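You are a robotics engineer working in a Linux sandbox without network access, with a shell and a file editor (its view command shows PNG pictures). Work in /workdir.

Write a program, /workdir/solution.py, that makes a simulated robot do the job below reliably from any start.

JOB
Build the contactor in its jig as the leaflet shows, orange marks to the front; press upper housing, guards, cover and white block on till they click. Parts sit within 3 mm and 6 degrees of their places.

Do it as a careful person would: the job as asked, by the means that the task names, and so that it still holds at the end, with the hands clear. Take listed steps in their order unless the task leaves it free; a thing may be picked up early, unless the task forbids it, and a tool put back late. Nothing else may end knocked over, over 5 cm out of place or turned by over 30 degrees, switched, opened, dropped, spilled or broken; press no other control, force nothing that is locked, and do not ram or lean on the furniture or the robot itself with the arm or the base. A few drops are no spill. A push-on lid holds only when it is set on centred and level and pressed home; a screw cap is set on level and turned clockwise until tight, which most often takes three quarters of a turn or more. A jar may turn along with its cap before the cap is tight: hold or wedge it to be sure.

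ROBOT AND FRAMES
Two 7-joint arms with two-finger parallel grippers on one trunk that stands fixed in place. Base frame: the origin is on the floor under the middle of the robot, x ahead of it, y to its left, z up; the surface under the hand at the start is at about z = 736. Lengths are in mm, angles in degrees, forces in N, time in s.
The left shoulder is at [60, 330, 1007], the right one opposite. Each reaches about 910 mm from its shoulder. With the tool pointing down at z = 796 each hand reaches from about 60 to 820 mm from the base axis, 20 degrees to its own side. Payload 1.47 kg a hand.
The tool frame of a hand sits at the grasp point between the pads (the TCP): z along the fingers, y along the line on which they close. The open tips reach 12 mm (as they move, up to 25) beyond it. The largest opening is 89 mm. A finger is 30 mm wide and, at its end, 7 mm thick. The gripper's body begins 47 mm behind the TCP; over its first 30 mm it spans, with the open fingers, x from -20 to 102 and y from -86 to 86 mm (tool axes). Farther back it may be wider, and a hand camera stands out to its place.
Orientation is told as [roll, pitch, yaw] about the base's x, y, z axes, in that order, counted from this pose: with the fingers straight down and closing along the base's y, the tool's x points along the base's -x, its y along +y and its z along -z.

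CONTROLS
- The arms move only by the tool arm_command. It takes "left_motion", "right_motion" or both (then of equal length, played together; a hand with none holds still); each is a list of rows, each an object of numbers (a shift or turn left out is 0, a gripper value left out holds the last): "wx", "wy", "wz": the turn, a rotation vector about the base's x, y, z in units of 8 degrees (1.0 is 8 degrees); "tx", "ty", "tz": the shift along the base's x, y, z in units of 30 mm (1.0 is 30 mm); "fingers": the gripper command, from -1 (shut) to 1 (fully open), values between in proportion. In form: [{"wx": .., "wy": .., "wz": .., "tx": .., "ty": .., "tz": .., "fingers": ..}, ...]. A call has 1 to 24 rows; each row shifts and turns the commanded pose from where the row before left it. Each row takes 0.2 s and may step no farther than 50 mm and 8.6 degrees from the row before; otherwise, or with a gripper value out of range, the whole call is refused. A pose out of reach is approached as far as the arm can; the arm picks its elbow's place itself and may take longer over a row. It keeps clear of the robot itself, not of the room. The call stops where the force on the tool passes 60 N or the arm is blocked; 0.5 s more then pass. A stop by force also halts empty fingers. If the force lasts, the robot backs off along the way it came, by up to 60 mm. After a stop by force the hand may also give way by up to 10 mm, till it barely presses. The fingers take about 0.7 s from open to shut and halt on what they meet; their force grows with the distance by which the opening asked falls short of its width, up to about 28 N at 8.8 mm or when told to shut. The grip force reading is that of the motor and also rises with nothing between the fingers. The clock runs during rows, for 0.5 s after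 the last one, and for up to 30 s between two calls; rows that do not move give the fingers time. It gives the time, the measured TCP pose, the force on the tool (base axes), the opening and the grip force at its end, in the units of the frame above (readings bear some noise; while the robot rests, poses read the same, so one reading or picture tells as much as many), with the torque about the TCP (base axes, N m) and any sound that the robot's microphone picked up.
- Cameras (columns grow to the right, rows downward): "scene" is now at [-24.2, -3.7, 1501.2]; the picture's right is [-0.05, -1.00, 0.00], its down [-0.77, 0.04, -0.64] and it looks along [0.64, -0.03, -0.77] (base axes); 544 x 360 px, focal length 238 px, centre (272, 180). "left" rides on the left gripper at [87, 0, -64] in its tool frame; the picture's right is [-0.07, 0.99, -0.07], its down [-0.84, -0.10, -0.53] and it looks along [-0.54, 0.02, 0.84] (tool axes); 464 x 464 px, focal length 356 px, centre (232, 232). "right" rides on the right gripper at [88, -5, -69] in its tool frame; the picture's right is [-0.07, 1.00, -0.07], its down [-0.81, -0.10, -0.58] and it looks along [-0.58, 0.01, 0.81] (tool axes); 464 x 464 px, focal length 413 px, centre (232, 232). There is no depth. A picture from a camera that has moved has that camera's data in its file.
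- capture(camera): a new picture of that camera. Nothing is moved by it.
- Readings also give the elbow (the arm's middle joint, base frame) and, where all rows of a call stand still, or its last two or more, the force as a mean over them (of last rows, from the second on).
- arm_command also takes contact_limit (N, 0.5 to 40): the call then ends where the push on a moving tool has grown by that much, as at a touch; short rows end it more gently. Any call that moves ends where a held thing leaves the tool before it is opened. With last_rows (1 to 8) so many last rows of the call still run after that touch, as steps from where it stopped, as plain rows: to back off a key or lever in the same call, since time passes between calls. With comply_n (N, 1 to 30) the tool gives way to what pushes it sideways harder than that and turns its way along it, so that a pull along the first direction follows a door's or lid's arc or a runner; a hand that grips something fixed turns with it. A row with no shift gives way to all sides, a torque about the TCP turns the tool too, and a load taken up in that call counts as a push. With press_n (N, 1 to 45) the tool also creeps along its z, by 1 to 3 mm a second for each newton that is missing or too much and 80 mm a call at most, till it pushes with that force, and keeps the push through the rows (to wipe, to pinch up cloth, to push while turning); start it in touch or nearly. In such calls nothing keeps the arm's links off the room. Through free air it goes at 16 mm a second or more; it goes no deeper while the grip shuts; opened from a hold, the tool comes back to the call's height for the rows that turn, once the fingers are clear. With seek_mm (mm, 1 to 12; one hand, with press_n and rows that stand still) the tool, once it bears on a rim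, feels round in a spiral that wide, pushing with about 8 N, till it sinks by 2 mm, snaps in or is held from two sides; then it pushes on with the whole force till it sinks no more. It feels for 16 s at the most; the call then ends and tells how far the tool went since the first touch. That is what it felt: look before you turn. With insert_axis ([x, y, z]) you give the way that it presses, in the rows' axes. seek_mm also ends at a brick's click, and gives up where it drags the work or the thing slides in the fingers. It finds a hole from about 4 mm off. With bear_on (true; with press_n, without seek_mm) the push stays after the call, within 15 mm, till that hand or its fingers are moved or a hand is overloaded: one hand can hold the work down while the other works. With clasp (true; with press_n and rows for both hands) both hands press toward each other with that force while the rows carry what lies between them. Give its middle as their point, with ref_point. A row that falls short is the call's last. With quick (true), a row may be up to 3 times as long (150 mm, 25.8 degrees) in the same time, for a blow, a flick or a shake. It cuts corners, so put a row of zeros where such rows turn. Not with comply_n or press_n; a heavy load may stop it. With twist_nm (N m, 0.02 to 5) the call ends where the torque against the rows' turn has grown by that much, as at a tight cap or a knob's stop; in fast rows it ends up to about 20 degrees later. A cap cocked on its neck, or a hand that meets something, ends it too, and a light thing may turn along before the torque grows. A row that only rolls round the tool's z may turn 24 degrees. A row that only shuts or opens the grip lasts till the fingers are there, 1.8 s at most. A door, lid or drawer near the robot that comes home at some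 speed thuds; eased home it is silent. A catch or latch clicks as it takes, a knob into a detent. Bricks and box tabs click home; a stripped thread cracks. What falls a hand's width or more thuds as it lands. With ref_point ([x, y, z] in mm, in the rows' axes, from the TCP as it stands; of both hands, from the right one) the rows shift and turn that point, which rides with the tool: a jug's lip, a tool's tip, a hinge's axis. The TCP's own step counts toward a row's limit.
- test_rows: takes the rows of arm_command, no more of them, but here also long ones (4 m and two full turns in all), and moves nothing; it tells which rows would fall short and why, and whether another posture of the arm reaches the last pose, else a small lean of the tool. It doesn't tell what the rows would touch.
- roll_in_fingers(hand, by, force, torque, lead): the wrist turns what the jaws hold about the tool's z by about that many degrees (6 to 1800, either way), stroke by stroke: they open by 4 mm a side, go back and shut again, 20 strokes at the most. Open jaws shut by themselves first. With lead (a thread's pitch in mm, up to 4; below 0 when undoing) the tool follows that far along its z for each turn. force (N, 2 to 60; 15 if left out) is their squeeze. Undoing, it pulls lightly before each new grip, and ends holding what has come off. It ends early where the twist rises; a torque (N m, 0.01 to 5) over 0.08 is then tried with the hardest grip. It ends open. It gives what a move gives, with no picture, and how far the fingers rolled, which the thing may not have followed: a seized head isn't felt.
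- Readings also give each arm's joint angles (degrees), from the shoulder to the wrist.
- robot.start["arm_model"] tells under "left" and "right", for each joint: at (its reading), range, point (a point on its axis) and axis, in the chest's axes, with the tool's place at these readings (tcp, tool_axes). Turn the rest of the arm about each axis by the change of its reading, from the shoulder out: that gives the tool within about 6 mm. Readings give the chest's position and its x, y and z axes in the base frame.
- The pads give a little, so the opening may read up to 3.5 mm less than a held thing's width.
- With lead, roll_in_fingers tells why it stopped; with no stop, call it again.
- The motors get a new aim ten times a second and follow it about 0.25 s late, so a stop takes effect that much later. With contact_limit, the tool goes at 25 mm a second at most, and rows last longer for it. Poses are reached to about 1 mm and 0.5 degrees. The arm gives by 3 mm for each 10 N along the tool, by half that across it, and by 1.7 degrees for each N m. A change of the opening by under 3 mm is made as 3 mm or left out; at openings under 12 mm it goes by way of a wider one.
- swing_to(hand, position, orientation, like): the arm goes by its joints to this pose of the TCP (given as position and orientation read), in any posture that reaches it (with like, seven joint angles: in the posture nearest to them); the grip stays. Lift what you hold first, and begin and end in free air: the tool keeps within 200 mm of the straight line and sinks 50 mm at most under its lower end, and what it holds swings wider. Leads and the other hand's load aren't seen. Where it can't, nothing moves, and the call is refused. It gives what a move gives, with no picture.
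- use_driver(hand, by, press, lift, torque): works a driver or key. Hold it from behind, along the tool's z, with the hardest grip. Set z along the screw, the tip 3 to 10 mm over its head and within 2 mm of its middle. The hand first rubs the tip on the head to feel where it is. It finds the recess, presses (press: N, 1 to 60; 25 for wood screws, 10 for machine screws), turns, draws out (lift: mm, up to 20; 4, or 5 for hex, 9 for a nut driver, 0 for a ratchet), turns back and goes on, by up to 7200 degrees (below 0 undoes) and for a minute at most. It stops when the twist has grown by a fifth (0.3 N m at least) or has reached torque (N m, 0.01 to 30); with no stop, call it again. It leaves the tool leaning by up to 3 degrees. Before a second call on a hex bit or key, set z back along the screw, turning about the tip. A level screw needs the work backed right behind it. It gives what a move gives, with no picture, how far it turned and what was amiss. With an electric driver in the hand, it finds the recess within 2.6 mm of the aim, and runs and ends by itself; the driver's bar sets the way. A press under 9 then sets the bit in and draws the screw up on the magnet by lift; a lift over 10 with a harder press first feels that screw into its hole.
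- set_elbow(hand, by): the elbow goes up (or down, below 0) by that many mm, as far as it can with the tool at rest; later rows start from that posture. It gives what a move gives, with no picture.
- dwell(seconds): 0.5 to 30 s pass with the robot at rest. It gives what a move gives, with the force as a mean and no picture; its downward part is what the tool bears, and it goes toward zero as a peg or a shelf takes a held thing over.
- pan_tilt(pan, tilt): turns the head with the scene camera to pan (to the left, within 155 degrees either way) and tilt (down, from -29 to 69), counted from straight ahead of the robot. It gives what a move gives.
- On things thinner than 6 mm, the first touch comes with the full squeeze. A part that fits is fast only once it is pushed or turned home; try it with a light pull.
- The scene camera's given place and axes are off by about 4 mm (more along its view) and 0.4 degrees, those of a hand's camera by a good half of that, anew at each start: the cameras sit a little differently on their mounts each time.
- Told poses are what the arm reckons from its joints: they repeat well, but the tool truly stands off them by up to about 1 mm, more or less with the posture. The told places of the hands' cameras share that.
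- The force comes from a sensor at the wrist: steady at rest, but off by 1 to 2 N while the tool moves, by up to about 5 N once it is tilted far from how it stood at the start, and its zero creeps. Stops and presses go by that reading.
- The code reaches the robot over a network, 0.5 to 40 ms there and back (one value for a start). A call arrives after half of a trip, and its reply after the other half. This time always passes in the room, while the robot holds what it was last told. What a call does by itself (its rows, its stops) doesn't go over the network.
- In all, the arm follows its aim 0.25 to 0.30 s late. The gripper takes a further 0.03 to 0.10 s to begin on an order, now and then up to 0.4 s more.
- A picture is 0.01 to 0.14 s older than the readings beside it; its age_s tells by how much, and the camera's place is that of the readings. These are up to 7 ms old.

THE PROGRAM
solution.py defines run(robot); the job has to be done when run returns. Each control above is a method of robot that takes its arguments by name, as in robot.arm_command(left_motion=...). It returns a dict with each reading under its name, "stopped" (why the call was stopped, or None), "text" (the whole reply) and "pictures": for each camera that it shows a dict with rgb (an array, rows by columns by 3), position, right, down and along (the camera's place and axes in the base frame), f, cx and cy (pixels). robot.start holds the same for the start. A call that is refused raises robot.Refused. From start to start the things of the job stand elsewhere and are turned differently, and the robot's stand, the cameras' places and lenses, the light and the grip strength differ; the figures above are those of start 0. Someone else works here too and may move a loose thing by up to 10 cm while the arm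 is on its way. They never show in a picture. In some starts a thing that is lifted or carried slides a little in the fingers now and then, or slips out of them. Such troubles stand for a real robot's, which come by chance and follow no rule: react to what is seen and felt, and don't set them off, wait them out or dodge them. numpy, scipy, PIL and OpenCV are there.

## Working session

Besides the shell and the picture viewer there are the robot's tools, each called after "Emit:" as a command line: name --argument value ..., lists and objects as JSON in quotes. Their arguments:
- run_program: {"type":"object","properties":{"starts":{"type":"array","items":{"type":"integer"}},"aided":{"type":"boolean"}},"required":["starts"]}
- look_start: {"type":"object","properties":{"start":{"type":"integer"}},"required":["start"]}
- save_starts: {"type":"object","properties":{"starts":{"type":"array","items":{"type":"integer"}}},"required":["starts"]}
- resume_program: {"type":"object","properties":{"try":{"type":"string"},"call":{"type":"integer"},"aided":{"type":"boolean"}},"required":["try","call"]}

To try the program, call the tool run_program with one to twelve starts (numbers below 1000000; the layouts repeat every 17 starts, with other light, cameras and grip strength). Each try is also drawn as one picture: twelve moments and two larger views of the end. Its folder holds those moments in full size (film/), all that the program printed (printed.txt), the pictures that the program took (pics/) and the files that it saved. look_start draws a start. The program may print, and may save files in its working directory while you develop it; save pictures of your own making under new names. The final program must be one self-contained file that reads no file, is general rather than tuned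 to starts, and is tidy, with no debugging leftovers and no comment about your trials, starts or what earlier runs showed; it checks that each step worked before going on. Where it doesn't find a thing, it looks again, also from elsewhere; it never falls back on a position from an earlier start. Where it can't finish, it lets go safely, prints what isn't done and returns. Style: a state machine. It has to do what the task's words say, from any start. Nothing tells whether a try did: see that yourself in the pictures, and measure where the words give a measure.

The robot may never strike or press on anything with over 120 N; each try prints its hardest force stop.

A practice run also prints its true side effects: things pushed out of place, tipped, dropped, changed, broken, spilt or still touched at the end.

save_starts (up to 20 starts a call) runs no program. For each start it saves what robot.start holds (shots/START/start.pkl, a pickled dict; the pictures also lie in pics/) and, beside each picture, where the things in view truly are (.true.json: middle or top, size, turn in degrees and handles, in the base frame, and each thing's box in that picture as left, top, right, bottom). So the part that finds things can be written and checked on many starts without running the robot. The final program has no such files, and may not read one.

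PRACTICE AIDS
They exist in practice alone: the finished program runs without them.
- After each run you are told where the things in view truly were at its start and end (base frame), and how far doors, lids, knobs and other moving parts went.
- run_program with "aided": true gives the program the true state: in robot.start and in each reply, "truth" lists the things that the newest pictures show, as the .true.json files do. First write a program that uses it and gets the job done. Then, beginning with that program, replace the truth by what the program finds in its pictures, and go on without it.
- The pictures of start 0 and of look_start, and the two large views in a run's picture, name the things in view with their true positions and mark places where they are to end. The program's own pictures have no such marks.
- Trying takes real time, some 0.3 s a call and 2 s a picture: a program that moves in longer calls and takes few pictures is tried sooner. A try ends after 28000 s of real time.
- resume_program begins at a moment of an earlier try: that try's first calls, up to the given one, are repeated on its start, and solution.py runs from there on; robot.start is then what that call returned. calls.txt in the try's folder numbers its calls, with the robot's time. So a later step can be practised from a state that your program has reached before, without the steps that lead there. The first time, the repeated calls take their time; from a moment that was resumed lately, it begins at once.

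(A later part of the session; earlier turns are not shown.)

```bash
cd /workdir && cat src/d_arm.py && sed -n 255,278p src/f_job.py && cat dev/sab.py
```

```text
# ---------------------------------------------------------------- moving

DOWNWARD = np.diag([-1.0, 1.0, -1.0])
WIDEST, SQUEEZE = 88.8, 12
ARM_LENGTH, WRIST_BACK, WRIST_ASIDE = 648.9, 247, 76
JOINT_STIFFNESS = np.array([1.0, 0.75, 0.6, 0.75, 1.0, 1.5, 0.8]) * 1e6


def tip_reach(opening):
    """How far the fingertips reach beyond the TCP; they swing on links of 55 mm."""
    return np.sqrt(55 ** 2 - (opening / 2 - 9) ** 2) - 29.6


@cache
def fingers_at(opening):
    tip = pose((0, opening / 2, tip_reach(opening)), DOWNWARD)
    return [Body(FINGER, upright(0, 0, 0, yaw) @ tip, riding=True) for yaw in (0, 180)]


def heading_of(tool):
    """The tool's turn about the vertical."""
    return np.degrees(np.arctan2(-tool[1, 0] - tool[0, 1], tool[1, 1] - tool[0, 0]))


def lean_of(tool):
    """What is left of the tool's turn besides its heading, as a rotation vector."""
    return turn_of(tool[:3, :3] @ DOWNWARD @ turn(-heading_of(tool) * Z))


def row_between(start, goal):
    step = [*(goal[:3, 3] - start[:3, 3]) / 30, *turn_of(goal[:3, :3] @ start[:3, :3].T) / 8]
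    return dict(zip(('tx', 'ty', 'tz', 'wx', 'wy', 'wz'), map(float, step)))


class Arm:
    """One arm with its gripper and camera. aim is the commanded pose, from which rows count."""

    def __init__(self, robot, hand):
        self.robot, self.hand, self.reply = robot, hand, robot.start
        self.side = 1 if hand == 'left' else -1
        self.shoulder = np.array([60, 330 * self.side, 1007.0])
        self.offset, self.lens, self.cast = np.zeros(3), np.eye(4), None
        self.aim, self.clicks = self.tool, 0
        picture = robot.start['pictures'].get(hand) or robot.capture(camera=hand)['pictures'][hand]
        self.mount = inverse(self.tool) @ View(picture).told

    def read(self, name):
        return np.array(self.reply[f'{self.hand}_{name}'])

    @property
    def tool(self):
        rotation = Rotation.from_euler('xyz', self.read('orientation'), degrees=True).as_matrix()
        return pose(self.read('position') - self.offset, rotation @ DOWNWARD)

    @property
    def opening(self):
        return float(self.read('grip_width'))

    def match(self, offset):
        """Takes off the readings from now on by how much this arm sees things elsewhere than the other one."""
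        self.offset, self.aim = self.offset + offset, pose(-offset) @ self.aim

    def fingers(self):
        return fingers_at(self.opening)

    def look(self):
        return View(self.robot.capture(camera=self.hand)['pictures'][self.hand], self)

    def bearing(self, point):
        return np.degrees(np.arctan2(*(point - self.shoulder)[1::-1]))

    def winding(self, tool):
        """How far the wrist is wound from its stop, where the camera would look straight outward."""
        return self.side * (heading_of(tool) - self.bearing(tool[:3, 3])) % 360

    def path(self, goals, step=45.0):
        """Poses from the aim through the goals, never winding the wrist across its stop."""
        poses = [self.aim]
        for goal in goals:
            ends = [np.array([*p[:3, 3], *lean_of(p), self.bearing(p[:3, 3]) + self.side * self.winding(p)])
                    for p in (poses[-1], goal)]
            change = ends[1] - ends[0]
            count = int(max(length(change[:3]) / step, (length(change[3:6]) + abs(change[6])) / 8.4)) + 1
            for values in np.linspace(*ends, count + 1)[1:]:
                poses.append(pose(values[:3], turn(values[3:6]) @ turn(Z * values[6]) @ DOWNWARD))
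        return poses

    def command(self, rows, **options):
        self.reply = self.robot.arm_command(**{self.hand + '_motion': rows}, **options)
        sounds = self.reply.get('heard') or ''
        self.clicks += sounds.count('snap') - sounds.count('pop')
        LOG.call(self, rows, options)  #dev
        return self.reply['stopped']

    def move(self, *goals, opening=None, step=45.0, rest=1, loaded=False, **options):
        """Moves through the goals. Returns why the robot stopped early, or None."""
        poses = self.path(goals, step)
        poses += poses[-1:] * rest
        grip = {} if opening is None else {'fingers': float(np.clip(2 * opening / WIDEST - 1, -1, 1))}
        rows = [row_between(start, goal) | grip for start, goal in zip(poses, poses[1:])]
        stopped = None
        while rows and not stopped:
            stopped, rows = self.command(rows[:24], **options), rows[24:]
        if stopped or not (loaded or self.is_at(poses[-1])):
            self.aim = self.tool
        else:
            self.aim = blend(poses[-1], self.tool, 0 if loaded or not goals else 0.5)
        return stopped

    def is_at(self, goal):
        miss = inverse(goal) @ self.tool
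        return length(miss[:3, 3]) < 3 and length(turn_of(miss[:3, :3])) < 1.5

    def feel(self, goal, limit=4, step=1.5):
        """Moves slowly toward the goal until the tool meets something. Returns why it stopped early, or None."""
        return self.move(goal, step=step, rest=0, contact_limit=limit)

    def give(self):
        """How a force (N) and torque (N mm) at the TCP shift (mm) and turn (radians) the tool, the joints being springs."""
        model, chain, joints = self.robot.start['arm_model'][self.hand], np.eye(4), []
        for point, axis, change in zip(model['point'], model['axis'], self.read('joint angles') - model['at']):
            point, axis = apply(chain, point), chain[:3, :3] @ axis
            joints.append((point, axis))
            chain = swing(point, axis * change) @ chain
        jacobian = np.array([[*np.cross(axis, apply(chain, model['tcp']) - point), *axis] for point, axis in joints])
        return jacobian.T @ (jacobian / JOINT_STIFFNESS[:, None])

    def bear(self, point, force, firmly=False):
        """With the tool in touch at the point, changes its aim so that the force on it reads as given."""
        def yielding(load):
            return self.give() @ [*load, *np.cross(point - self.tool[:3, 3], load)]

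        step, options = yielding(self.read('force') - force), {'rest': 2}
        if firmly:
            way = unit(yielding(Z)[:3])
            step[:3] -= way * step[2] / way[2]
            options = {'rest': 5, 'press_n': float(np.clip(force @ way, 1, 45)), 'insert_axis': (-way).tolist()}
        goal = pose(self.aim[:3, 3] + step[:3], turn(np.degrees(step[3:])) @ self.aim[:3, :3])
        stopped = self.move(blend(self.aim, goal, 0.5), goal, loaded=True, **options)
        LOG.bear(self, force)  #dev
        return stopped

    def set_opening(self, opening):
        return self.move(opening=opening, rest=2)

    def spare_reach(self, tool):
        shoulder = apply(inverse(tool), self.shoulder)
        return ARM_LENGTH - np.hypot(shoulder[2] + WRIST_BACK, length(shoulder[:2]) - WRIST_ASIDE)

    def strain(self, tool, lift):
        """A cost that grows as the tool leans, the wrist nears its stop, or the arm, there or lifted, its full stretch."""
        lean, unwound = 180 - tilt_of(tool), 180 - abs(self.winding(tool) - 180)
        outward = unit(tool[:2, 2]) @ unit((tool[:3, 3] - self.shoulder)[:2])
        if unwound < 12 or lean > 71 or lean > 36 and (outward < 0.4 or unwound < 90):
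            return np.inf
        spare = min(self.spare_reach(tool), self.spare_reach(raised(tool, lift)))
        if not 2 < spare < 380:
            return np.inf
        return lean / 20 + (max(0, lean - 55) / 10) ** 2 + (max(0, 16 - spare) / 5) ** 2 + (max(0, 55 - unwound) / 20) ** 2

    def eased(self, tool, pivot=None):
        """The pose, with the fingers leaned outward about a point as far as it takes to reach it."""
        pivot = tool[:3, 3] if pivot is None else pivot
        axis = np.cross(unit((pivot - self.shoulder) * (1, 1, 0)), Z)
        leaned = [swing(pivot, axis * lean) @ tool for lean in range(40)]
        return next((p for p in leaned if self.spare_reach(p) > 15), leaned[-1])

    def viewpoint(self, target, distance, winding, lean=0):
        """The tool pose from which the camera looks at the target, with the wrist kept off its stop."""
        rotation = turn(Z * (self.bearing(target) + self.side * np.clip(winding, 25, 335))) @ turn(Y * lean) @ DOWNWARD
        return self.eased(pose(target - rotation @ apply(self.mount, Z * distance), rotation), target)

    def rest_pose(self, outward):
        """A pose high over the bench, turned outward about the shoulder, in which the upper arm stands upright."""
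        return pose(self.shoulder, turn(Z * outward * self.side)) @ pose((485, 0, 10), turn(Z * 55 * self.side) @ DOWNWARD)

    def straighten(self, outward):
        """In the rest pose, undoes the twist that the joints have gathered."""
        goal = self.rest_pose(outward)
        if self.is_at(goal):
            with suppress(self.robot.Refused):
                self.reply = self.robot.swing_to(hand=self.hand, position=goal[:3, 3].tolist(),
                                                 orientation=[0, 0, float(heading_of(goal))], like=[-outward, 0, 0, 110, 0, 70, -125])
        LOG.call(self, [], {'swing': outward})  #dev
        self.aim = self.tool
                    break
            tool = pose((*arm.tool[:2, 3], level), tool[:3, :3])
            arm.move(raised(tool, arm.tool[2, 3] - level), loaded=True)
            if arm.tool[2, 3] > touch - 0.4:
                break
        miss = (arm.tool - goal)[:3, 3]
        return length(miss[:2]) < 6 and miss[2] < max(min(3, lead / 2), lead - 12)

    def release(self, where, gap):
        self.arm.set_opening(self.plan.grip.width + gap)
        self.body, self.held = Body(self.held.shape, where, self.bench.scale), None
        self.bench.loose.append(self.body)
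        self.arm.move(raised(self.arm.aim, 30), step=10)

    def identify(self, guess):
        """Looks at a guess from close by and from all sides. Returns the part as it lies, if it is there."""
        views = self.look_round(guess.middle, 215)
        LOG.keep('ident', views, [guess], self.bench.things, built=len(self.bench.built))  #dev
        return self.bench.recognise(views, guess)

    # ---- states

    def clear_view(self):
        for arm in self.arms:


# deliberate drops, to practise the recovery
_cmd = Arm.command
LOG.armed = False; LOG.done = set(); LOG.rng = None
def _sabotage(when, goal=None):
    job = LOG.job; k = len(job.bench.built)
    if LOG.rng is None:
        LOG.rng = np.random.default_rng(int(abs(job.bench.jig.pose[0, 3]) * 1000)); LOG.which = set(LOG.rng.choice(SAB_STEPS, SAB_N, replace=False))
    if k in LOG.which and k not in LOG.done:
        LOG.done.add(k); LOG.armed = True
LOG.sabotage = _sabotage
def _command(arm, rows, **options):
    if not LOG.armed: return _cmd(arm, rows, **options)
    LOG.armed = False; r = LOG.rng; w = LOG.job.plan.grip.width
    k = int(r.uniform(*SAB_SHARE) * (len(rows) - 2)); f = lambda o: {'fingers': float(np.clip(2 * o / WIDEST - 1, -1, 1))}
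    tilt = []
    if r.random() < SAB_TILT:
        ax = unit(r.normal(size=2)); tilt = [{'wx': ax[0], 'wy': ax[1], 'tz': 0.2}] * 4
    _cmd(arm, rows[:min(k, 14)] + tilt + [row | f(w + 25) for row in rows[k:k + 2]] + [f(w + 25)] * 2)
    if tilt: _cmd(arm, [{'wx': -ax[0], 'wy': -ax[1]}] * 4)
    _cmd(arm, [{'tz': 0.7}] + [f(w - 12)] * 2)
    LOG('SABOTAGE', k, len(rows), bool(tilt))
    return 'the held thing left the tool'
Arm.command = _command
SAB_STEPS, SAB_N, SAB_SHARE, SAB_TILT = [1, 2, 3, 4, 5, 7, 8, 10, 11, 12, 13], 5, (0, 0.6), 0.6
```

```bash
cd /workdir && cat src/c_vision.py
```

```text
# ---------------------------------------------------------------- seeing

class Body:
    """A shape at a pose: in the base frame, or in the tool's frame if it rides with the hand."""

    def __init__(self, shape, where, scale=1.0, riding=False):
        self.shape, self.pose, self.scale, self.riding = shape, where, scale, riding

    def copy(self, where=None):
        return Body(self.shape, self.pose if where is None else where, self.scale, self.riding)

    def point(self, nominal):
        return apply(self.pose, np.asarray(nominal) * self.scale)

    @property
    def middle(self):
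        return self.point(self.shape.middle)

    @property
    def corners(self):
        return self.point(self.shape.ends.reshape(-1, 3))

    def distance(self, points):
        """How near the nearest of some points comes, if that is under 10 mm."""
        points = apply(inverse(self.pose), points) / self.scale
        near = ((points > self.shape.low - 10) & (points < self.shape.high + 10)).all(1)
        return min(10, self.shape.distance(points[near]).min()) if near.any() else 10


class Relief:
    """The edges of a picture."""

    def __init__(self, picture):
        self.picture, self.fields = picture, {}

    def nearest(self, pixels, normals, blur):
        """How far along each normal there is an edge, and how surely."""
        span = np.ceil(2.5 * blur + 1)
        steps = np.arange(-span, span + 0.1, 0.5)
        profile = 0
        for aside in (-1.5, 0, 1.5):
            line = (pixels + aside * normals[:, ::-1] * (-1, 1))[:, None] + steps[:, None] * normals[:, None]
            profile += cv2.remap(self.picture, line.astype(np.float32), None, cv2.INTER_CUBIC,
                                 borderMode=cv2.BORDER_REPLICATE) / 3
        slope = np.sqrt(((profile[:, 2:] - profile[:, :-2]) ** 2).mean(2))
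        before, here, after = slope[:, :-2], slope[:, 1:-1], slope[:, 2:]
        peak = (here > before) & (here >= after)
        offsets = steps[2:-2] + peak * 0.25 * (before - after) / np.minimum(before - 2 * here + after, -1e-6)
        pull = peak * here ** 2 / (here ** 2 + 16) * np.exp(-0.5 * (offsets / blur) ** 2)
        return (pull * offsets).sum(1) / (pull.sum(1) + 1e-9), pull.sum(1)

    def field(self, blur):
        """For each pixel a complex number: the edge strength round it, at twice the angle of the edge's normal."""
        blur = 1.25 ** round(np.log(blur) / np.log(1.25))
        if blur not in self.fields:
            down, right = np.gradient(self.picture, axis=(0, 1))
            squared = ((right + 1j * down) ** 2).mean(2)
            squared /= abs(squared) + (2 + self.picture.mean(2) / 40) ** 2
            real, imaginary = (cv2.GaussianBlur(part, (0, 0), blur) for part in (squared.real, squared.imag))
            self.fields[blur] = (real + 1j * imaginary) * np.float32(np.hypot(1, blur / 2))
        return self.fields[blur]


def tones_of(rgb):
    red, green, blue = np.moveaxis(np.log(rgb + 4), -1, 0)
    return np.stack([red - green, blue - green, (red + green + blue) / 3], -1)


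class View:
    """A picture and the camera that took it."""

    def __init__(self, picture, arm=None):
        axes = np.column_stack([picture['right'], picture['down'], picture['along']])
        self.told = pose(np.subtract(picture['position'], arm.offset if arm else 0), Rotation.from_matrix(axes).as_matrix())
        self.focal = picture['f']
        self.centre = np.array([picture['cx'], picture['cy']]) - 0.5
        self.rgb = cv2.GaussianBlur(picture['rgb'].astype(np.float32), (0, 0), 0.7)
        self.arm = arm
        self.tool = self.told @ inverse(arm.mount) if arm else None
        self.fingers = arm.fingers() if arm else []
        self.slack = np.zeros(3)
        self.reliefs, self.likenesses = {}, {}

    @property
    def camera(self):
        return pose(self.slack) @ self.told @ self.arm.lens if self.arm else self.told

    @cached_property
    def cast(self):
        """The colour cast, judged by the brightest things that are not overexposed."""
        pixels = self.rgb[self.rgb.max(2) < 248]
        return np.median(tones_of(pixels[pixels.min(1) >= np.percentile(pixels.min(1), 96)]), 0)[:2]

    @cached_property
    def tones(self):
        cast = self.arm.cast if self.arm and self.arm.cast is not None else self.cast
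        tones = tones_of(self.rgb) - np.float32([*cast, np.log(self.rgb.mean() + 4)])
        overexposed = (self.rgb.max(2) > 249) & (self.rgb.min(2) > 215)
        tones[overexposed, :2] = 0
        return tones

    def likeness(self, colour):
        if colour not in self.likenesses:
            excess = (self.tones - np.clip(self.tones, *np.float32(COLOURS[colour]))) / np.float32([0.05, 0.05, 0.2])
            self.likenesses[colour] = np.exp(-(excess ** 2).sum(2))
        return self.likenesses[colour]

    def relief(self, shape):
        """Edges to compare the shape with. For a spring, the gaps between its turns are filled in."""
        ribbed = shape.colour == 'wire'
        if ribbed not in self.reliefs:
            disc = cv2.getStructuringElement(cv2.MORPH_ELLIPSE, (5, 5))
            layers = [cv2.morphologyEx(self.rgb[..., :2], way, disc) for way in (cv2.MORPH_OPEN, cv2.MORPH_CLOSE)]
            self.reliefs[ribbed] = Relief(cv2.GaussianBlur(np.dstack(layers), (0, 0), 0.7) if ribbed else self.rgb)
        return self.reliefs[ribbed]

    def frame_of(self, body):
        """The body's pose in the camera's frame."""
        return inverse(self.arm.mount @ self.arm.lens if body.riding else self.camera) @ body.pose

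    def pixels(self, points):
        """Where points of the camera's frame show."""
        return points[..., :2] / np.maximum(points[..., 2:], 1) * self.focal + self.centre

    def cells(self, points):
        """The same as indices into the flattened picture; points outside of it land on its border."""
        pixels = np.clip(self.pixels(points) + 0.5, 0, 2 * self.centre).astype(int)
        return pixels[..., 1] * self.rgb.shape[1] + pixels[..., 0]

    def open_pixels(self, known, beneath=()):
        """A mask of the pixels that are taken up neither by the fingers and known bodies nor by edges of those beneath."""
        mask, lines = np.zeros((2, *self.rgb.shape[:2]), np.float32)
        mask[2:-2, 2:-2] = 1
        for body in [*known, *self.fingers]:
            corners = apply(self.frame_of(body), body.shape.ends.reshape(-1, 3) * body.scale)
            cv2.fillConvexPoly(mask, cv2.convexHull(self.pixels(corners).clip(-9000, 9000).round().astype(np.int32)), 0)
        for body in beneath:
            index = self.edges_of(body, beneath)[0]
            for along in np.linspace(-2.5, 2.5, 7):
                points = body.shape.points[index] + along * body.shape.tangents[index]
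                lines.flat[self.cells(apply(self.frame_of(body), points * body.scale))] = 1
        return mask * (1 - cv2.dilate(lines, np.ones((5, 5))))

    def shows(self, points, hiding, but=None):
        """Which points of the camera's frame lie in the picture with nothing in front of them."""
        shown = (abs(self.pixels(points) - self.centre) < self.centre - 4).all(1)
        rays = unit(points)
        for body in [*hiding, *self.fingers]:
            frame = self.frame_of(body)
            middle = apply(frame, body.shape.middle * body.scale)
            near = np.flatnonzero(shown & (length(np.cross(rays, middle)) < body.shape.radius))
            if body is not but and len(near):
                back = inverse(frame)
                depth = body.shape.cast(back[:3, 3] / body.scale, apply(back, points[near]) / body.scale, faces=False)
                shown[near] = depth * body.scale > length(points[near]) - 1
        return shown

    def project(self, body, index):
        """Some edge samples of the body: their places in the camera's frame, and their normals in the picture."""
        frame = self.frame_of(body)
        points = apply(frame, body.shape.points[index] * body.scale)
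        along = self.pixels(points + 0.1 * body.shape.tangents[index] @ frame[:3, :3].T) - self.pixels(points)
        return points, unit(along)[:, ::-1] * (-1, 1)

    def eye_of(self, body):
        return inverse(self.frame_of(body))[:3, 3] / body.scale

    def edges_of(self, body, hiding):
        index, weight = body.shape.visible_edges(self.eye_of(body))
        shown = self.shows(self.project(body, index)[0], hiding, body)
        if body.shape is FINGER:
            shown &= (weight == 1) & (body.shape.points[index, 2] < 20) & (body.shape.points[index, 1] < 7.1)
        return index[shown], weight[shown]

    def colours_of(self, body, hiding, count=36):
        """For sight lines that meet the body: the colour due there, and how well the picture has it."""
        points, colours = body.shape.visible_faces(self.eye_of(body), count)
        points = apply(self.frame_of(body), points * body.scale)
        shown = self.shows(points, hiding, body)
        cells = self.cells(points[shown])
        return colours[shown], np.array([self.likeness(c).flat[cell] for c, cell in zip(colours[shown], cells)])


def compare(views, body, hiding):
    """The shares of the body's edges and of its colours that the pictures bear out, and how much edge is due."""
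    edges, colours = np.array([0, 5.0]), np.array([0, 20.0])
    for view in views:
        index, weight = view.edges_of(body, hiding)
        points, normals = view.project(body, index)
        response = view.relief(body.shape).field(0.8).flat[view.cells(points)] * (normals @ (1, -1j)) ** 2
        edges += weight @ np.clip(2 * response.real, -1, 1), weight.sum()
        likeness = view.colours_of(body, hiding)[1]
        colours += likeness.sum(), len(likeness)
    return edges[0] / edges[1], colours[0] / colours[1], edges[1]


def agreement(views, body, hiding=()):
    """How well the pictures bear out the body, from 0 to 1."""
    edges, colours, _ = compare(views, body, hiding)
    return edges * colours


def evidence(views, body, hiding=()):
    """To choose among poses with the same outline: each edge that shows counts for a pose, each missing one against it."""
    edges, colours, amount = compare(views, body, hiding)
    return (edges - 0.4) * colours * amount


def scores(views, masks, body, shifts):
    """A rough agreement for the body at each of many shifts in the base frame."""
    shape = body.shape
    some = np.linspace(0, len(shape.points) - 1, min(len(shape.points), 300)).astype(int)
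    edges, colours = np.zeros((2, 2, len(shifts)))
    for view, mask in zip(views, masks):
        moves = (shifts @ view.camera[:3, :3])[:, None]
        index, weight = shape.visible_edges(view.eye_of(body), some)
        points, normals = view.project(body, index)
        field = view.relief(shape).field(max(0.6, 0.55 * shape.grain * view.focal / length(view.eye_of(body))))
        cells = view.cells(points + moves)
        shown = mask.take(cells)
        edges += ((field.take(cells) * shown) @ (weight * (normals @ (1, -1j)) ** 2)).real, (shown + 0.3) @ weight
        points, due = shape.visible_faces(view.eye_of(body), 10)
        cells = view.cells(apply(view.frame_of(body), points * body.scale) + moves)
        for colour in set(due):
            shown = mask.take(cells[:, due == colour])
            colours += (view.likeness(colour).take(cells[:, due == colour]) * shown).sum(1), (shown + 0.3).sum(1)
    return edges[0] / edges[1] * colours[0] / colours[1]


def search(views, masks, body, attitudes, places, count):
    """The likeliest poses of a body: each is one of the attitudes at one of the places."""
    middles, size = places + body.copy(attitudes[0]).middle, body.shape.radius
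    coloured = edged = 0
    for view, mask in zip(views, masks):
        cells = view.cells(apply(inverse(view.camera), middles))
        width = int(size * view.focal / length(middles.mean(0) - view.camera[:3, 3])) * 2 + 1
        coloured += cv2.blur(view.likeness(body.shape.colour) * mask, (9, 9)).take(cells)
        edged += cv2.blur((abs(view.relief(body.shape).field(0.8)) > 0.4) * mask, (width, width)).take(cells) * width > 1.5
    places = places[(coloured > 0.08 * len(views)) & (edged > len(views) / 2)]
    tiles = places // (2 * max(50, size)) @ (1, 100, 0)
    results = []
    for tile, attitude in product(np.unique(tiles), attitudes):
        spots = places[tiles == tile]
        values = scores(views, masks, body.copy(pose(spots.mean(0)) @ attitude), spots - spots.mean(0))
        results.append((values.max(), body.copy(pose(spots[values.argmax()]) @ attitude)))
    best = []
    for _, candidate in sorted(results, key=first, reverse=True):
        if len(best) < count and all(gap(candidate, other) > 5 * body.shape.grain for other in best):
            best.append(candidate)
    return best


def gap(body, other):
    """How far the same shape's corners are apart in two poses."""
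    return length(body.corners - other.corners).max()


def moved_by(step):
    return pose(step[:3], turn(step[3:]))


def fit(views, loose, hiding=(), blur=4.0, calibrate=False, scale_play=0.0):
    """Moves bodies until their edges lie on those of the pictures.

    loose lists (body, frame, play): the body may shift along and turn about the frame's axes by about
    play (mm, degrees). With calibrate, the hand camera's seat on its bracket is refined too, with the fingers as a gauge.
    """
    bodies = [body for body, _, _ in loose]
    hiding = [*bodies, *(body for body in hiding if body not in bodies)]
    first_slack = 6 * len(loose)
    play = np.concatenate([*(play for _, _, play in loose), [0.25 * (len(views) > 1)] * 3 * len(views),
                           np.multiply((2.5, 2.5, 3.5, 0.4, 0.4, 0.4), calibrate), [scale_play]])
    stiffness = 1 / np.maximum(play, 1e-6) ** 2
    state = np.concatenate([np.zeros(first_slack), *(view.slack for view in views), np.zeros(7)])
    before = [body.copy() for body in bodies]
    lens = views[0].arm.lens if calibrate else None
    blurs = [*np.geomspace(blur, 0.8, 4 + int(4 * np.log(blur / 0.8))), 0.8, 0.8]
    for count, blur in enumerate(blurs):
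        if count in (0, len(blurs) // 2):
            sights = [(i, k, body, *view.edges_of(body, hiding)) for i, view in enumerate(views)
                      for k, body in enumerate(bodies + view.fingers * calibrate)]
        matrix, vector = np.diag(stiffness), -stiffness * state
        for i, k, body, index, weight in sights:
            if not len(index):
                continue
            view, frame = views[i], views[i].frame_of(body)
            points, normals = view.project(body, index)
            pixels = view.pixels(points)
            offset, sureness = view.relief(body.shape).nearest(pixels, normals, blur if k < len(loose) else blur ** 1.8)
            gain = np.column_stack([normals * view.focal, -(normals * (pixels - view.centre)).sum(1)]) / points[:, 2:]
            rows = np.zeros((len(index), len(state)))
            if k < len(loose):
                pivot = frame @ inverse(body.pose) @ loose[k][1]
                lever = points - apply(pivot, state[6 * k:6 * k + 3])
                rows[:, 6 * k:6 * k + 3] = gain @ pivot[:3, :3]
                rows[:, 6 * k + 3:6 * k + 6] = np.radians(np.cross(lever, gain)) @ pivot[:3, :3]
                rows[:, -1] = (gain * (points - frame[:3, 3])).sum(1) / body.scale
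            rows[:, first_slack + 3 * i:first_slack + 3 * i + 3] = -gain @ view.camera[:3, :3] * (not body.riding)
            rows[:, -7:-1] = -np.hstack([gain, np.radians(np.cross(points, gain))])
            trust = weight * sureness / (sureness + 0.3) / (8 * blur ** 2)
            matrix += rows.T @ (rows * trust[:, None])
            vector += rows.T @ (trust * offset)
        state += np.linalg.solve(matrix, vector)
        for k, (body, frame, _) in enumerate(loose):
            body.pose = frame @ moved_by(state[6 * k:6 * k + 6]) @ inverse(frame) @ before[k].pose
            body.scale = before[k].scale + state[-1]
        for i, view in enumerate(views):
            view.slack = state[first_slack + 3 * i:first_slack + 3 * i + 3].copy()
        if calibrate:
            views[0].arm.lens = lens @ moved_by(state[-7:-1])
    for view in views:
        view.slack = np.zeros(3)


def best_fit(views, bodies, play, hiding=(), blur=4.0, enough=1.0):
    """Fits guesses at one body in turn until one agrees well enough. Returns the best agreement and that fit."""
    best = -1, None
    for body in map(Body.copy, bodies):
        fit(views, [(body, pose(body.middle), play)], hiding, blur)
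        best = max(best, (agreement(views, body, hiding), body), key=first)
        if best[0] > enough:
            break
    return best


def locate(views, body, attitudes, places, known=(), beneath=(), rise=1.5, tilt=0, count=4):
    """Searches for a body. Returns its agreement and the body as it lies."""
    guesses = search(views, [view.open_pixels(known, beneath) for view in views], body, attitudes, places, count)
    guesses = [guess for guess in guesses if all(other.distance(guess.middle[None]) > 0 for other in known)]
    blur = max(1.5, 0.07 * body.shape.radius * views[0].focal / length(places.mean(0) - views[0].camera[:3, 3]))
    return best_fit(views, guesses, (10, 10, rise, tilt, tilt, 15), [*known, *beneath], blur)


def grid(shape, around, reach, height=0):
    """Places round a point, closely enough spaced to search for the shape."""
    lines = [np.arange(-(span // shape.grain), span // shape.grain + 1) * shape.grain for span in (reach, reach, height)]
    return np.stack(np.meshgrid(*lines), -1).reshape(-1, 3) + around


def jostled(body, shift=3.5, angle=8):
    """The body as it is, then a little shifted and turned in all ways."""
    steps = [np.zeros(6), *(np.eye(6) * np.repeat([shift, angle], 3)), *(-np.eye(6) * np.repeat([shift, angle], 3))]
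    frame = pose(body.middle, body.pose[:3, :3])
    return [body.copy(frame @ moved_by(step) @ inverse(frame) @ body.pose) for step in steps]


def flipped(body):
    """The body as it is, and turned about its middle in the ways that leave its outline much the same."""
    turns = [Z * 0, X * 180, *[Y * 180, Z * 180] * (PARTS[body.shape].period == 360)]
    return [body.copy(swing(body.middle, body.pose[:3, :3] @ vector) @ body.pose) for vector in turns]


def spun(attitude=np.eye(4), period=180, step=7.5):
    """An attitude at all turns about the vertical."""
    return [upright(0, 0, 0, yaw) @ attitude for yaw in np.arange(0, period, step)]


def resting(body, tipping):
    """The attitude of the body tipped by a rotation vector, with its middle over the origin and its foot at zero."""
    tipped = body.copy(pose(rotation=turn(tipping)))
    return pose((*-tipped.middle[:2], -tipped.corners[:, 2].min())) @ tipped.pose


def tumbled(body, step=18):
    """Attitudes of the body at all turns in space, with its middle at the origin."""
    rolls = np.arange(0, 180, step) if PARTS[body.shape].period > 90 else [0]
    return [pose(rotation=turn(Z * yaw) @ turn(X * tilt) @ turn(Z * roll)) @ pose(-body.shape.middle * body.scale)
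            for tilt in range(0, 181, step) for roll in rolls
            for yaw in np.linspace(0, 360, int(360 * np.sin(np.radians(tilt)) / step) + 1, endpoint=False)]


def exposure(views, body, hiding):
    """The share of the body that the pictures should show."""
    return np.mean([len(view.colours_of(body, hiding, 12)[0]) / len(body.shape.visible_faces(view.eye_of(body), 12)[0])
                    for view in views])


def face_forward(views, body, hiding=()):
    """Turns the body by half a turn if its orange mark shows on the other side. Returns how clear that is."""
    sides = []
    for where in (body.pose, body.pose @ HALF_TURN):
        marks = np.concatenate([likeness[due == 'orange'] for due, likeness in
                                (view.colours_of(body.copy(where), hiding, 80) for view in views)])
        sides.append(((marks - 0.3).sum() / (len(marks) + 30), where))
    body.pose = max(sides, key=first)[1]
    return abs(sides[0][0] - sides[1][0])


def gauge(views, jig):
    """Refines the jig's pose and size, and the seat of the camera, from pictures taken all round the jig."""
    for _ in range(2):
        for view in views:
            seen = locate([view], jig, [pose(rotation=jig.pose[:3, :3])], grid(JIG, jig.pose[:3, 3], 30), rise=20, count=2)[1]
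            view.slack = (jig.pose - (seen or jig).pose)[:3, 3]
        for blur in (4.5, 1.5):
            fit(views, [(jig, jig.pose, (20, 20, 20, 0, 0, 10))], blur=blur, calibrate=True, scale_play=0.04)
        face_forward(views, jig)
```

```bash
cd /workdir && cat dev/brief.py dev/t24.py dev/show.py && python dev/brief.py '014_start119' 60 | cut -c1-200 | head -120
```

```text
import sys,re,glob
# prints, for each run, only the steps that did not go straight through
for run in sorted(glob.glob('/workdir/runs/'+sys.argv[1]),key=lambda f:(f.split('_start')[0],int(f.split('start')[1]))):
    L=[l.rstrip() for l in open(run+'/log.txt')]
    N=int(sys.argv[2]) if len(sys.argv)>2 else 12
    print('##',run.split('/')[-1],L[-1],*[l for l in L if l.startswith('STUCK')],'snaps',sum(l.startswith('    #') and not l.startswith('    # bear') and 'snap' in l for l in L))
    steps={}; k=-1
    for l in L:
        if l.startswith('====='): k=int(l.split()[1])
        if l.startswith('    #'):
            if l.startswith('    # bear') or 'press_n' in l and 'pop' not in l: continue
            m=[w for w in ('left the tool','out of reach','pop','thud','blocked','passed') if w in l]
            if m: l=' '.join(l.split()[:2]+m)
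            else: continue
        steps.setdefault(k,[]).append(re.sub(' +',' ',l).replace('[ ','[').replace('.0,',',').replace('.0]',']').replace(' ]',']'))
    for k,S in steps.items():
        n=lambda t:sum(l.startswith(t) for l in S)
        if (k>=0 and (n('=====')>1 or n('align')!=1 or n('top [')>1 or n('SLID'))) or n('#') or n('Traceback'):
            head=S[0].replace('=====','')
            S=[re.sub(r' (lower housing|laminated core|contactor coil|return spring|armature|contact bridge|upper housing|terminal guard|arc cover|auxiliary block) \[',' [',l) for l in S if not l.startswith(('grasp','grip','held',' File',' ~',' ^',' try',' state',' raise','cpu','Trace','insert','=====','guide','scene',' jig view','top ','seated',' flips',' lower','close 0.5','close 0.6','close 0.7','close 0.8','close 0.9','hover 0.4','hover 0.5','hover 0.6','hover 0.7','hover 0.8','hover 0.9','align 0.6','align 0.7','align 0.8','align 0.9'))]
            S=[l if not l.startswith('plan') else ' '.join(l.split()[:2]+[l.split()[4][0]]+l.split()[-1:]).replace(' True','') for l in S]
            S=[l.split(' [')[0] if l.startswith(('close','hover','align')) else l for l in S]
            S=[re.sub(r' \[[^]]*\] err','',l) if l.startswith(('built',' guess')) else l for l in S]
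            S=[l for i,l in enumerate(S) if not (l.startswith('plan') and i+1<len(S) and S[i+1].startswith('plan'))]
            S=[l[:10] if re.match('built 0.[6-9]',l) else l for l in S]
            S=[re.sub(r'-?\d\d+\.\d+|-?[1-9]\.\d+|(?<![a-zT] )-?0\.\d*',lambda m:'%d'%round(float(m.group())),l).strip() for l in S]
            print('  ',head,':',' | '.join(S[:N]),'...' if len(S)>N else '')
# replays recognise() on kept ident views
exec(open('/workdir/dev/show.py').read()); exec(open('/workdir/dev/t11.py').read().split('\n',1)[1])
N={v:k for k,v in ALL.items()}
class L:
    o=[]
    def __call__(s,*a): s.o.append(' '.join(map(str,a)).strip())
    def body(s,*a): pass
LOG=L()
def bench_of(H,d):
    b=Bench(); b.jig=H[0]; b.scale=b.jig.scale; b.trays=H[1:3]; n=d['step']; b.loose=H[3:len(H)-n]; b.built=H[len(H)-n:]; return b
def err(vs,b):
    T=[x for v in vs for x in v.truth if x['name']==N[b.shape]]
    if not T: return 'no truth'
    t=min(T,key=lambda t:length(b.middle-t['centre'])); return '%s yaw %.0f tilt %.0f/%.0f'%((b.middle-t['centre']).round(1),wrap(yaw_of(b.pose)-t['yaw'],PARTS[b.shape].period),tilt_of(b.pose),t['tilt'])
def one(f):
    vs,(g,),H,d=kept(f); b=bench_of(H,d); LOG.o=[]; t0=time.time()
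    if 'guess' in d: g.pose=d['guess']
    r=b.recognise(vs,g); s=f.split('start')[1][:-10]+' '+PARTS[g.shape].name[:6]+' '+LOG.o[0][6:]+' '+(err(vs,r) if r else 'NONE '+err(vs,g))
    if r and len(sys.argv)>2:
        k=Job.__new__(Job); k.arms=[mk('left'),mk('right')]; k.bench=b; b.loose.append(r)
        try: k.make_plan([r]); s+=' '+desc(k.plan)
        except Stuck: s+=' STUCK'
    return s+' %.0fs'%(time.time()-t0)
if __name__=='__main__' and sys.argv[0].endswith('t24.py'):
    from multiprocessing import Pool
    print(*Pool(2).map(one,sorted(glob.glob('runs/'+sys.argv[1]+'/k*ident.pkl'))),sep='\n')
exec(open('/workdir/dev/off.py').read())
ALL=dict(SH,jig=JIG); ALL['magnet parts tray']=MAGNET_TRAY; ALL['top parts tray']=TOP_TRAY
def kept(f):
    d=pickle.load(open(f,'rb')); vs=[]; a=None
    for pic,mount,lens,cast,off,op in d['views']:
        a=a or FakeArm('x',mount); a.lens,a.cast,a.offset,a.opening=lens,cast,off,op; vs.append(View(pic,a)); vs[-1].truth=pic.get('truth',[])
    B=lambda L:[Body(ALL[n],p,s,r) for n,p,s,r in L]
    return vs,B(d['bodies']),B(d['hiding']),d
if __name__=='__main__' and sys.argv[0].endswith('show.py'):
    # usage: show.py size cols dots pattern...
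    S,cols,dots=map(int,sys.argv[1:4]); ims=[]
    for pat in sys.argv[4:]:
        for f in sorted(glob.glob('/workdir/runs/'+pat+'*.pkl')):
            vs,B,H,d=kept(f)
            for v in vs:
                im=tile(v,B,H,S=S,dots=dots,margin=1.15 if len(B)>1 else 1.5); cv2.putText(im,f.split('start')[1][:-4]+' %d'%d['step'],(3,14),0,.5,(0,255,255),1); ims.append(im)
    sheet(ims,cols,'a.png')
## 014_start119 cpu 249.15 STUCK the guard does not go in snaps 2
    1 core 0 : plan 0.0 l | #73 t161 left the tool | DROPPED [560 377 774] 0 | guess 0.60 [2 -1 0] 0 tilt 0.04 0 | IDENT [558, 379, 754] err [2 -1 1] -1 tilt 0.32 0 | plan 0.0 l | align 0.59 | built 0
    2 coil 0 : plan 0.0 l | align 0.57 | SLID 1 [-1 0 3] [0 0 0] | built 0.82 
    3 spring 0 : plan 0.0 l | #143 t276 thud | SABOTAGE 4 17 True | DROPPED [576 175 846] 0 | guess 0.23 [-13 -37 20] -3 tilt 12 90 | guess 0.86 [2 0 0] 0 tilt 90 90 | IDENT [590, 200, 744] err [2 0 1
    5 armature 0 : plan 0.0 l | SABOTAGE 4 11 True | DROPPED [654. 93 855] 0 | guess -0 [-156 2 12] 34 tilt 5 100 | guess 0.12 [-6 -21. 2] -1 tilt 90 100 | guess 0.06 [-8 2 13] -2 tilt 0.00 100 | gues
    7 contact bridge 0 : plan 2 r | SABOTAGE 3 15 True | DROPPED [560 -188 879] 14 | guess 0.00 [39 12 1] -41 tilt 5 0 | guess 0.60 [1 0 1] -1 tilt 0.00 0 | IDENT [558, -244, 746] err [1 -1 1] 0 tilt 
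    10 guard 0 : plan 0.0 r | SABOTAGE 10 21 False | DROPPED [612 -159 859] 64 | guess 0.01 [-6 -48 7] 78 tilt 7 94 | guess 0.67 [3 0 -3] 2 tilt 90 94 | IDENT [612, -108, 746] err [3 -1 0] 1 tilt 86 9
    11 guard 0 : plan 12 r | TAKE BACK True | set down [1 0 0] | plan 0.0 r | TAKE BACK True | set down [0 0 -1] | plan -0 r | TAKE BACK True | set down [1. 0 -1] | plan -0 r | TAKE BACK True | set do
```

```bash
cd /workdir && python dev/brief.py '014*' 24 | cut -c1-900
```

```text
## 014_start119 cpu 249.15 STUCK the guard does not go in snaps 2
    1 core 0 : plan 0.0 l | #73 t161 left the tool | DROPPED [560 377 774] 0 | guess 0.60 [2 -1 0] 0 tilt 0.04 0 | IDENT [558, 379, 754] err [2 -1 1] -1 tilt 0.32 0 | plan 0.0 l | align 0.59 | built 0.66 
    2 coil 0 : plan 0.0 l | align 0.57 | SLID 1 [-1 0 3] [0 0 0] | built 0.82 
    3 spring 0 : plan 0.0 l | #143 t276 thud | SABOTAGE 4 17 True | DROPPED [576 175 846] 0 | guess 0.23 [-13 -37 20] -3 tilt 12 90 | guess 0.86 [2 0 0] 0 tilt 90 90 | IDENT [590, 200, 744] err [2 0 1] 0 tilt 91 90 | plan 0.0 l | align 0.31 | built 0.54 [1 -1 0] 5 tilt 2 0 
    5 armature 0 : plan 0.0 l | SABOTAGE 4 11 True | DROPPED [654. 93 855] 0 | guess -0 [-156 2 12] 34 tilt 5 100 | guess 0.12 [-6 -21. 2] -1 tilt 90 100 | guess 0.06 [-8 2 13] -2 tilt 0.00 100 | guess 0.53 [2. -1 0] 0 tilt 98 100 | IDENT [810, 91, 743] err [2 0 2] 0 tilt 99 100 | plan 33 l STOPOVER90 | set down [0 0 0] | plan 9 l | built 0.76 
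    7 contact bridge 0 : plan 2 r | SABOTAGE 3 15 True | DROPPED [560 -188 879] 14 | guess 0.00 [39 12 1] -41 tilt 5 0 | guess 0.60 [1 0 1] -1 tilt 0.00 0 | IDENT [558, -244, 746] err [1 -1 1] 0 tilt 0.07 0 | plan 2 r | built 0.74 
    10 guard 0 : plan 0.0 r | SABOTAGE 10 21 False | DROPPED [612 -159 859] 64 | guess 0.01 [-6 -48 7] 78 tilt 7 94 | guess 0.67 [3 0 -3] 2 tilt 90 94 | IDENT [612, -108, 746] err [3 -1 0] 1 tilt 86 94 | plan 0.0 r | built 0.88 
    11 guard 0 : plan 12 r | TAKE BACK True | set down [1 0 0] | plan 0.0 r | TAKE BACK True | set down [0 0 -1] | plan -0 r | TAKE BACK True | set down [1. 0 -1] | plan -0 r | TAKE BACK True | set down [1 0 -1] | plan -0 r | TAKE BACK True | set down [0 1 -1] | plan 0.0 r | TAKE BACK True | set down [1 0 -1] | plan -0 r | TAKE BACK True | set down [0 0 -1] | plan -0 r | TAKE BACK True | set down [0 0 -1] ...
## 014_start124 cpu 195.00 STUCK the spring cannot be gripped where it lies snaps 0
    1 core 0 : plan 0.0 r | align 0.41 | SLID 1 [-1 0 4] [0 0 0] | built 0.73 
    2 coil 0 : plan 0.0 r | SABOTAGE 0 13 True | DROPPED [615 -261 849] 28 | GONE [696, -253, 755] err [-40 0 15] -13 tilt 0.00 109 | guess 0.00 [-27 11 0] 47 tilt 7 180 | guess 0.68 [0 0 1] 0 tilt 180 180 | IDENT [644, -272, 760] err [0 0 1] 0 tilt 180 180 | guess 0.24 [-38 4 14] -13 tilt 6 109 | guess 0.40 [-41 -146 -3] 12 tilt 90 109 | IDENT [696, -253, 755] err [-41 -148 -4.] 11 tilt 90 109 | plan 26 r STOPOVER90 | align 0.31 | set down [0 0 0] | plan 6 r | built 0.79 
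    4 spring 0 : plan 15 r | hover 0.33 | plan 14 r | hover 0.32 | plan 14 r | close 0.46 | plan 30 r STOPOVER90 | hover 0.31 | plan 16 r | hover 0.33 | plan 16 r | STUCK the spring cannot be gripped where it lies 
## 014_start125 cpu 283.00 STUCK the guard does not go in snaps 2
    5 armature 0 : plan 0.0 r | #156 t307 thud | SABOTAGE 5 12 True | DROPPED [547 -87 868.] 0 | guess 0.00 [117. 127 11] 8 tilt 9 100 | guess 0.55 [1 0 1] 0 tilt 90 100 | IDENT [425, -215, 758] err [0 0 1] 0 tilt 99 100 | plan 27 r STOPOVER90 | set down [1. 0 0] | plan 11 r | built 0.73 
    10 guard 0 : plan 0.0 l | SABOTAGE 8 20 False | DROPPED [585 118 871.] 65 | guess -0 [-6 -92 8] -46 tilt 0.88 90 | guess 0.90 [1 0 0] 0 tilt 90 90 | IDENT [591, 211, 755] err [0 1 1] 0 tilt 91 90 | plan 2 l | built 0.86 | built 0.85 
    11 guard 0 : plan 24 l STOPOVER90 | SABOTAGE 8 24 True | DROPPED [580 226 857] 64 | guess 0.14 [10 -6 -5] 35 tilt 97 90 | guess 0.84 [0 0 0] 0 tilt 90 90 | IDENT [582, 233, 755] err [0 0 1] 0 tilt 90 90 | plan 24 l STOPOVER90 | set down [0 0 0] | plan 19 r STOPOVER0 | #406 t827 blocked | guess 0.80 [0 0 0] 0 tilt 90 90 | IDENT [597, 238, 755] err [0 0 1] 0 tilt 91 90 | plan 19 r STOPOVER0 | #432 t888 blocked | guess 0.80 [0 0 0] 0 tilt 90 90 | IDENT [597, 238, 755] err [0 0 1] 0 tilt 91 90 | plan 19 r STOPOVER0 | guess 0.81 [0 0 0] 0 tilt 90 90 | IDENT [597, 238, 755] err [0 0 1.] 0 tilt 91 90 | plan 19 r STOPOVER0 | guess 0.80 [0 0 0] 0 tilt 90 90 | IDENT [597, 238, 755] err [0 0 1] 0 tilt 91 90 | plan 19 r STOPOVER0 | guess 0.83 [0 0 0] 0 tilt 90 90 ...
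## 014_start130 cpu 110.93 STUCK the guard cannot be gripped where it lies snaps 2
    1 core 0 : plan 0.0 r | SABOTAGE 4 23 True | DROPPED [683. -230 853] 0 | guess 0.06 [-41 0 -5] -77 tilt 10 13 | guess 0.41 [-1 0 -2] -1 tilt 0.00 13 | IDENT [727, -224, 768] err [0 0 1.] 0 tilt 13 13 | plan 2 r | align 0.48 | built 0.71 
    3 spring 0 : plan 1 r | SABOTAGE 0 15 False | DROPPED [672 -139 830] 0 | guess 0.37 [1. 12 -1] 14 tilt 0.73 0 | IDENT [674, -158, 772] err [1 12 -2] 14 tilt 180 0 | plan 1 r | align 0.44 | built 0.61 
    4 spring 0 : plan 0.0 r | close 0.30 | guess 0.42 [1 12 -2] -15 tilt 2 0 | IDENT [674, -158, 772] err [1. 11 -3] 14 tilt 179 0 | plan 0.0 r | close 0.45 | plan 0.0 r | guess 0.79 [0 0 -2] 14 tilt 0.32 0 | IDENT [674, -158, 772] err [0 0 -1.] 13 tilt 180 0 | plan 0.0 r | align 0.40 | built 0.51 [1 0 1] -4 tilt 3 0 
    10 guard 0 : plan 0.0 l | SABOTAGE 4 16 True | DROPPED [590 262 889] 60 | guess 0.00 [57 -130 6] -83 tilt 4 90 | guess 0.91 [1 0 0] 0 tilt 90 90 | IDENT [535, 391, 754] err [1 0 1] 0 tilt 90 90 | plan 0.0 l | align 0.55 | SLID 1 [-1 0 4] [0 1 0] | built 0.88 | built 0.89 
    11 guard 0 : STUCK the guard cannot be gripped where it lies 
## 014_start132 cpu 550.07 STUCK the cover cannot be gripped where it lies snaps 3
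    1 core 0 : plan 4 r | #76 t178 thud | SABOTAGE 5 16 True | DROPPED [685 -146 848.] 0 | guess 0.00 [4 30 6] -6 tilt 4 90 | guess 0.78 [0 1 0] 0 tilt 90 90 | IDENT [680, -177, 752] err [0 1 0] 0 tilt 90 90 | plan 23 r STOPOVER90 | set down [1 0 -1] | plan 10 r STOPOVER0 | set down [0 0 -2] | plan 0.5 r | built 0.70 
    2 coil 0 : plan 0.5 r | SABOTAGE 6 15 False | DROPPED [684 -83 824] 28 | guess 0.00 [11. 53 0] -33 tilt 3 9 | guess 0.56 [0 -1 -1] 0 tilt 180 9 | IDENT [674, -139, 762] err [1 0 0] 0 tilt 9 9 | plan 0.7 r | built 0.77 
    3 spring 0 : plan 0.7 r | #200 t453 out of reach | SABOTAGE 8 19 True | TAKE BACK True | align 0.22 | set down [0 0 -1] | plan 0.7 r | align 0.32 | built 0.64 
    10 guard 0 : plan 0.0 l | #383 t763 thud | SABOTAGE 6 15 True | DROPPED [617 161 886] 61 | GONE [618, 221, 757] err [-6 -7 0] 5 tilt 0.00 0 | guess 0.00 [94 -8 2.] -4 tilt 5 90 | guess 0.88 [0 0 0] 0 tilt 90 90 | IDENT [524, 168, 750] err [0 0 0] 0 tilt 90 90 | guess 0.34 [-1 -2 1] 2 tilt 3 0 | IDENT [618, 221, 757] err [0 0 0] 0 tilt 0.20 0 | plan 0.0 l | built 0.88 | built 0.86 
    12 cover 0 : plan 0.7 l | #491 t961 thud | SABOTAGE 3 16 True | DROPPED [543 233 892] 22 | guess 0.00 [-66 -257 4] 17 tilt 4 0 | guess 0.02 [8 -257 24] 73 tilt 90 0 | guess 0.02 [4 -247 2] 23 tilt 180 0 | guess 0.00 [-63 -256 0] 16 tilt 2 0 | guess 0.03 [-36 -352 3] 88 tilt 90 0 | guess 0.03 [-37. -358 3] 88 tilt 0.00 0 | guess 0.40 [62 -455 20] 1 tilt 164 0 | IDENT [605, 488, 760] err [62 -454 13] -2 tilt 169 0 | STUCK the cover cannot be gripped where it lies 
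## 014_start135 cpu 266.31 STUCK the spring cannot be gripped where it lies snaps 0
    2 coil 0 : plan 6 r | #94 t213 thud | SABOTAGE 1 24 True | DROPPED [461 -242 857] 30 | guess 0.13 [-4 14 0] 9 tilt 4 0 | guess 0.66 [0 0 0] 0 tilt 0.00 0 | IDENT [468, -261, 760] err [0 0 1] 0 tilt 0.33 0 | plan 0.0 r | built 0.80 
    3 spring 0 : plan 0.4 r | SABOTAGE 4 14 False | DROPPED [479 -139 829] 0 | guess 0.02 [57 22 12] 9 tilt 5 90 | guess 0.45 [-14 -54 -7] 8 tilt 90 90 | guess 0.14 [11 -122 13.] 12 tilt 0.00 90 | guess 0.39 [-10 -47 -5] 8 tilt 90 90 | guess 0.12 [54 20 15] 1 tilt 6 90 | guess 0.54 [132 -56 -20] -8 tilt 90 0 | IDENT [419, -350, 770] err [131 -59 -20] -8 tilt 90 0 | plan 0.4 r | align 0.40 | built 0.67 
    4 spring 0 : plan 12 r | hover 0.25 | guess 0.62 [127 -251 -7] -13 tilt 90 90 | IDENT [552. -409 750] 63 tilt 90 | plan 13 r | hover 0.14 | guess 0.65 [128 -251 -8] -14 tilt 90 90 | IDENT [554 -409. 750] 41 tilt 89 | plan 12 r | hover 0.18 | guess 0.61 [128 -252 -8.] -15 tilt 90 90 | IDENT [552 -409 750] 24 tilt 90 | plan 14 r | close 0.46 | plan 12 r | hover 0.16 | guess 0.68 [129 -252 -8] 1 tilt 90 90 | IDENT [553 -409. 750] 39 tilt 91 | plan 14 r | hover 0.07 | plan 14 r | close 0.46 | plan 14 r | hover -0 ...
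```

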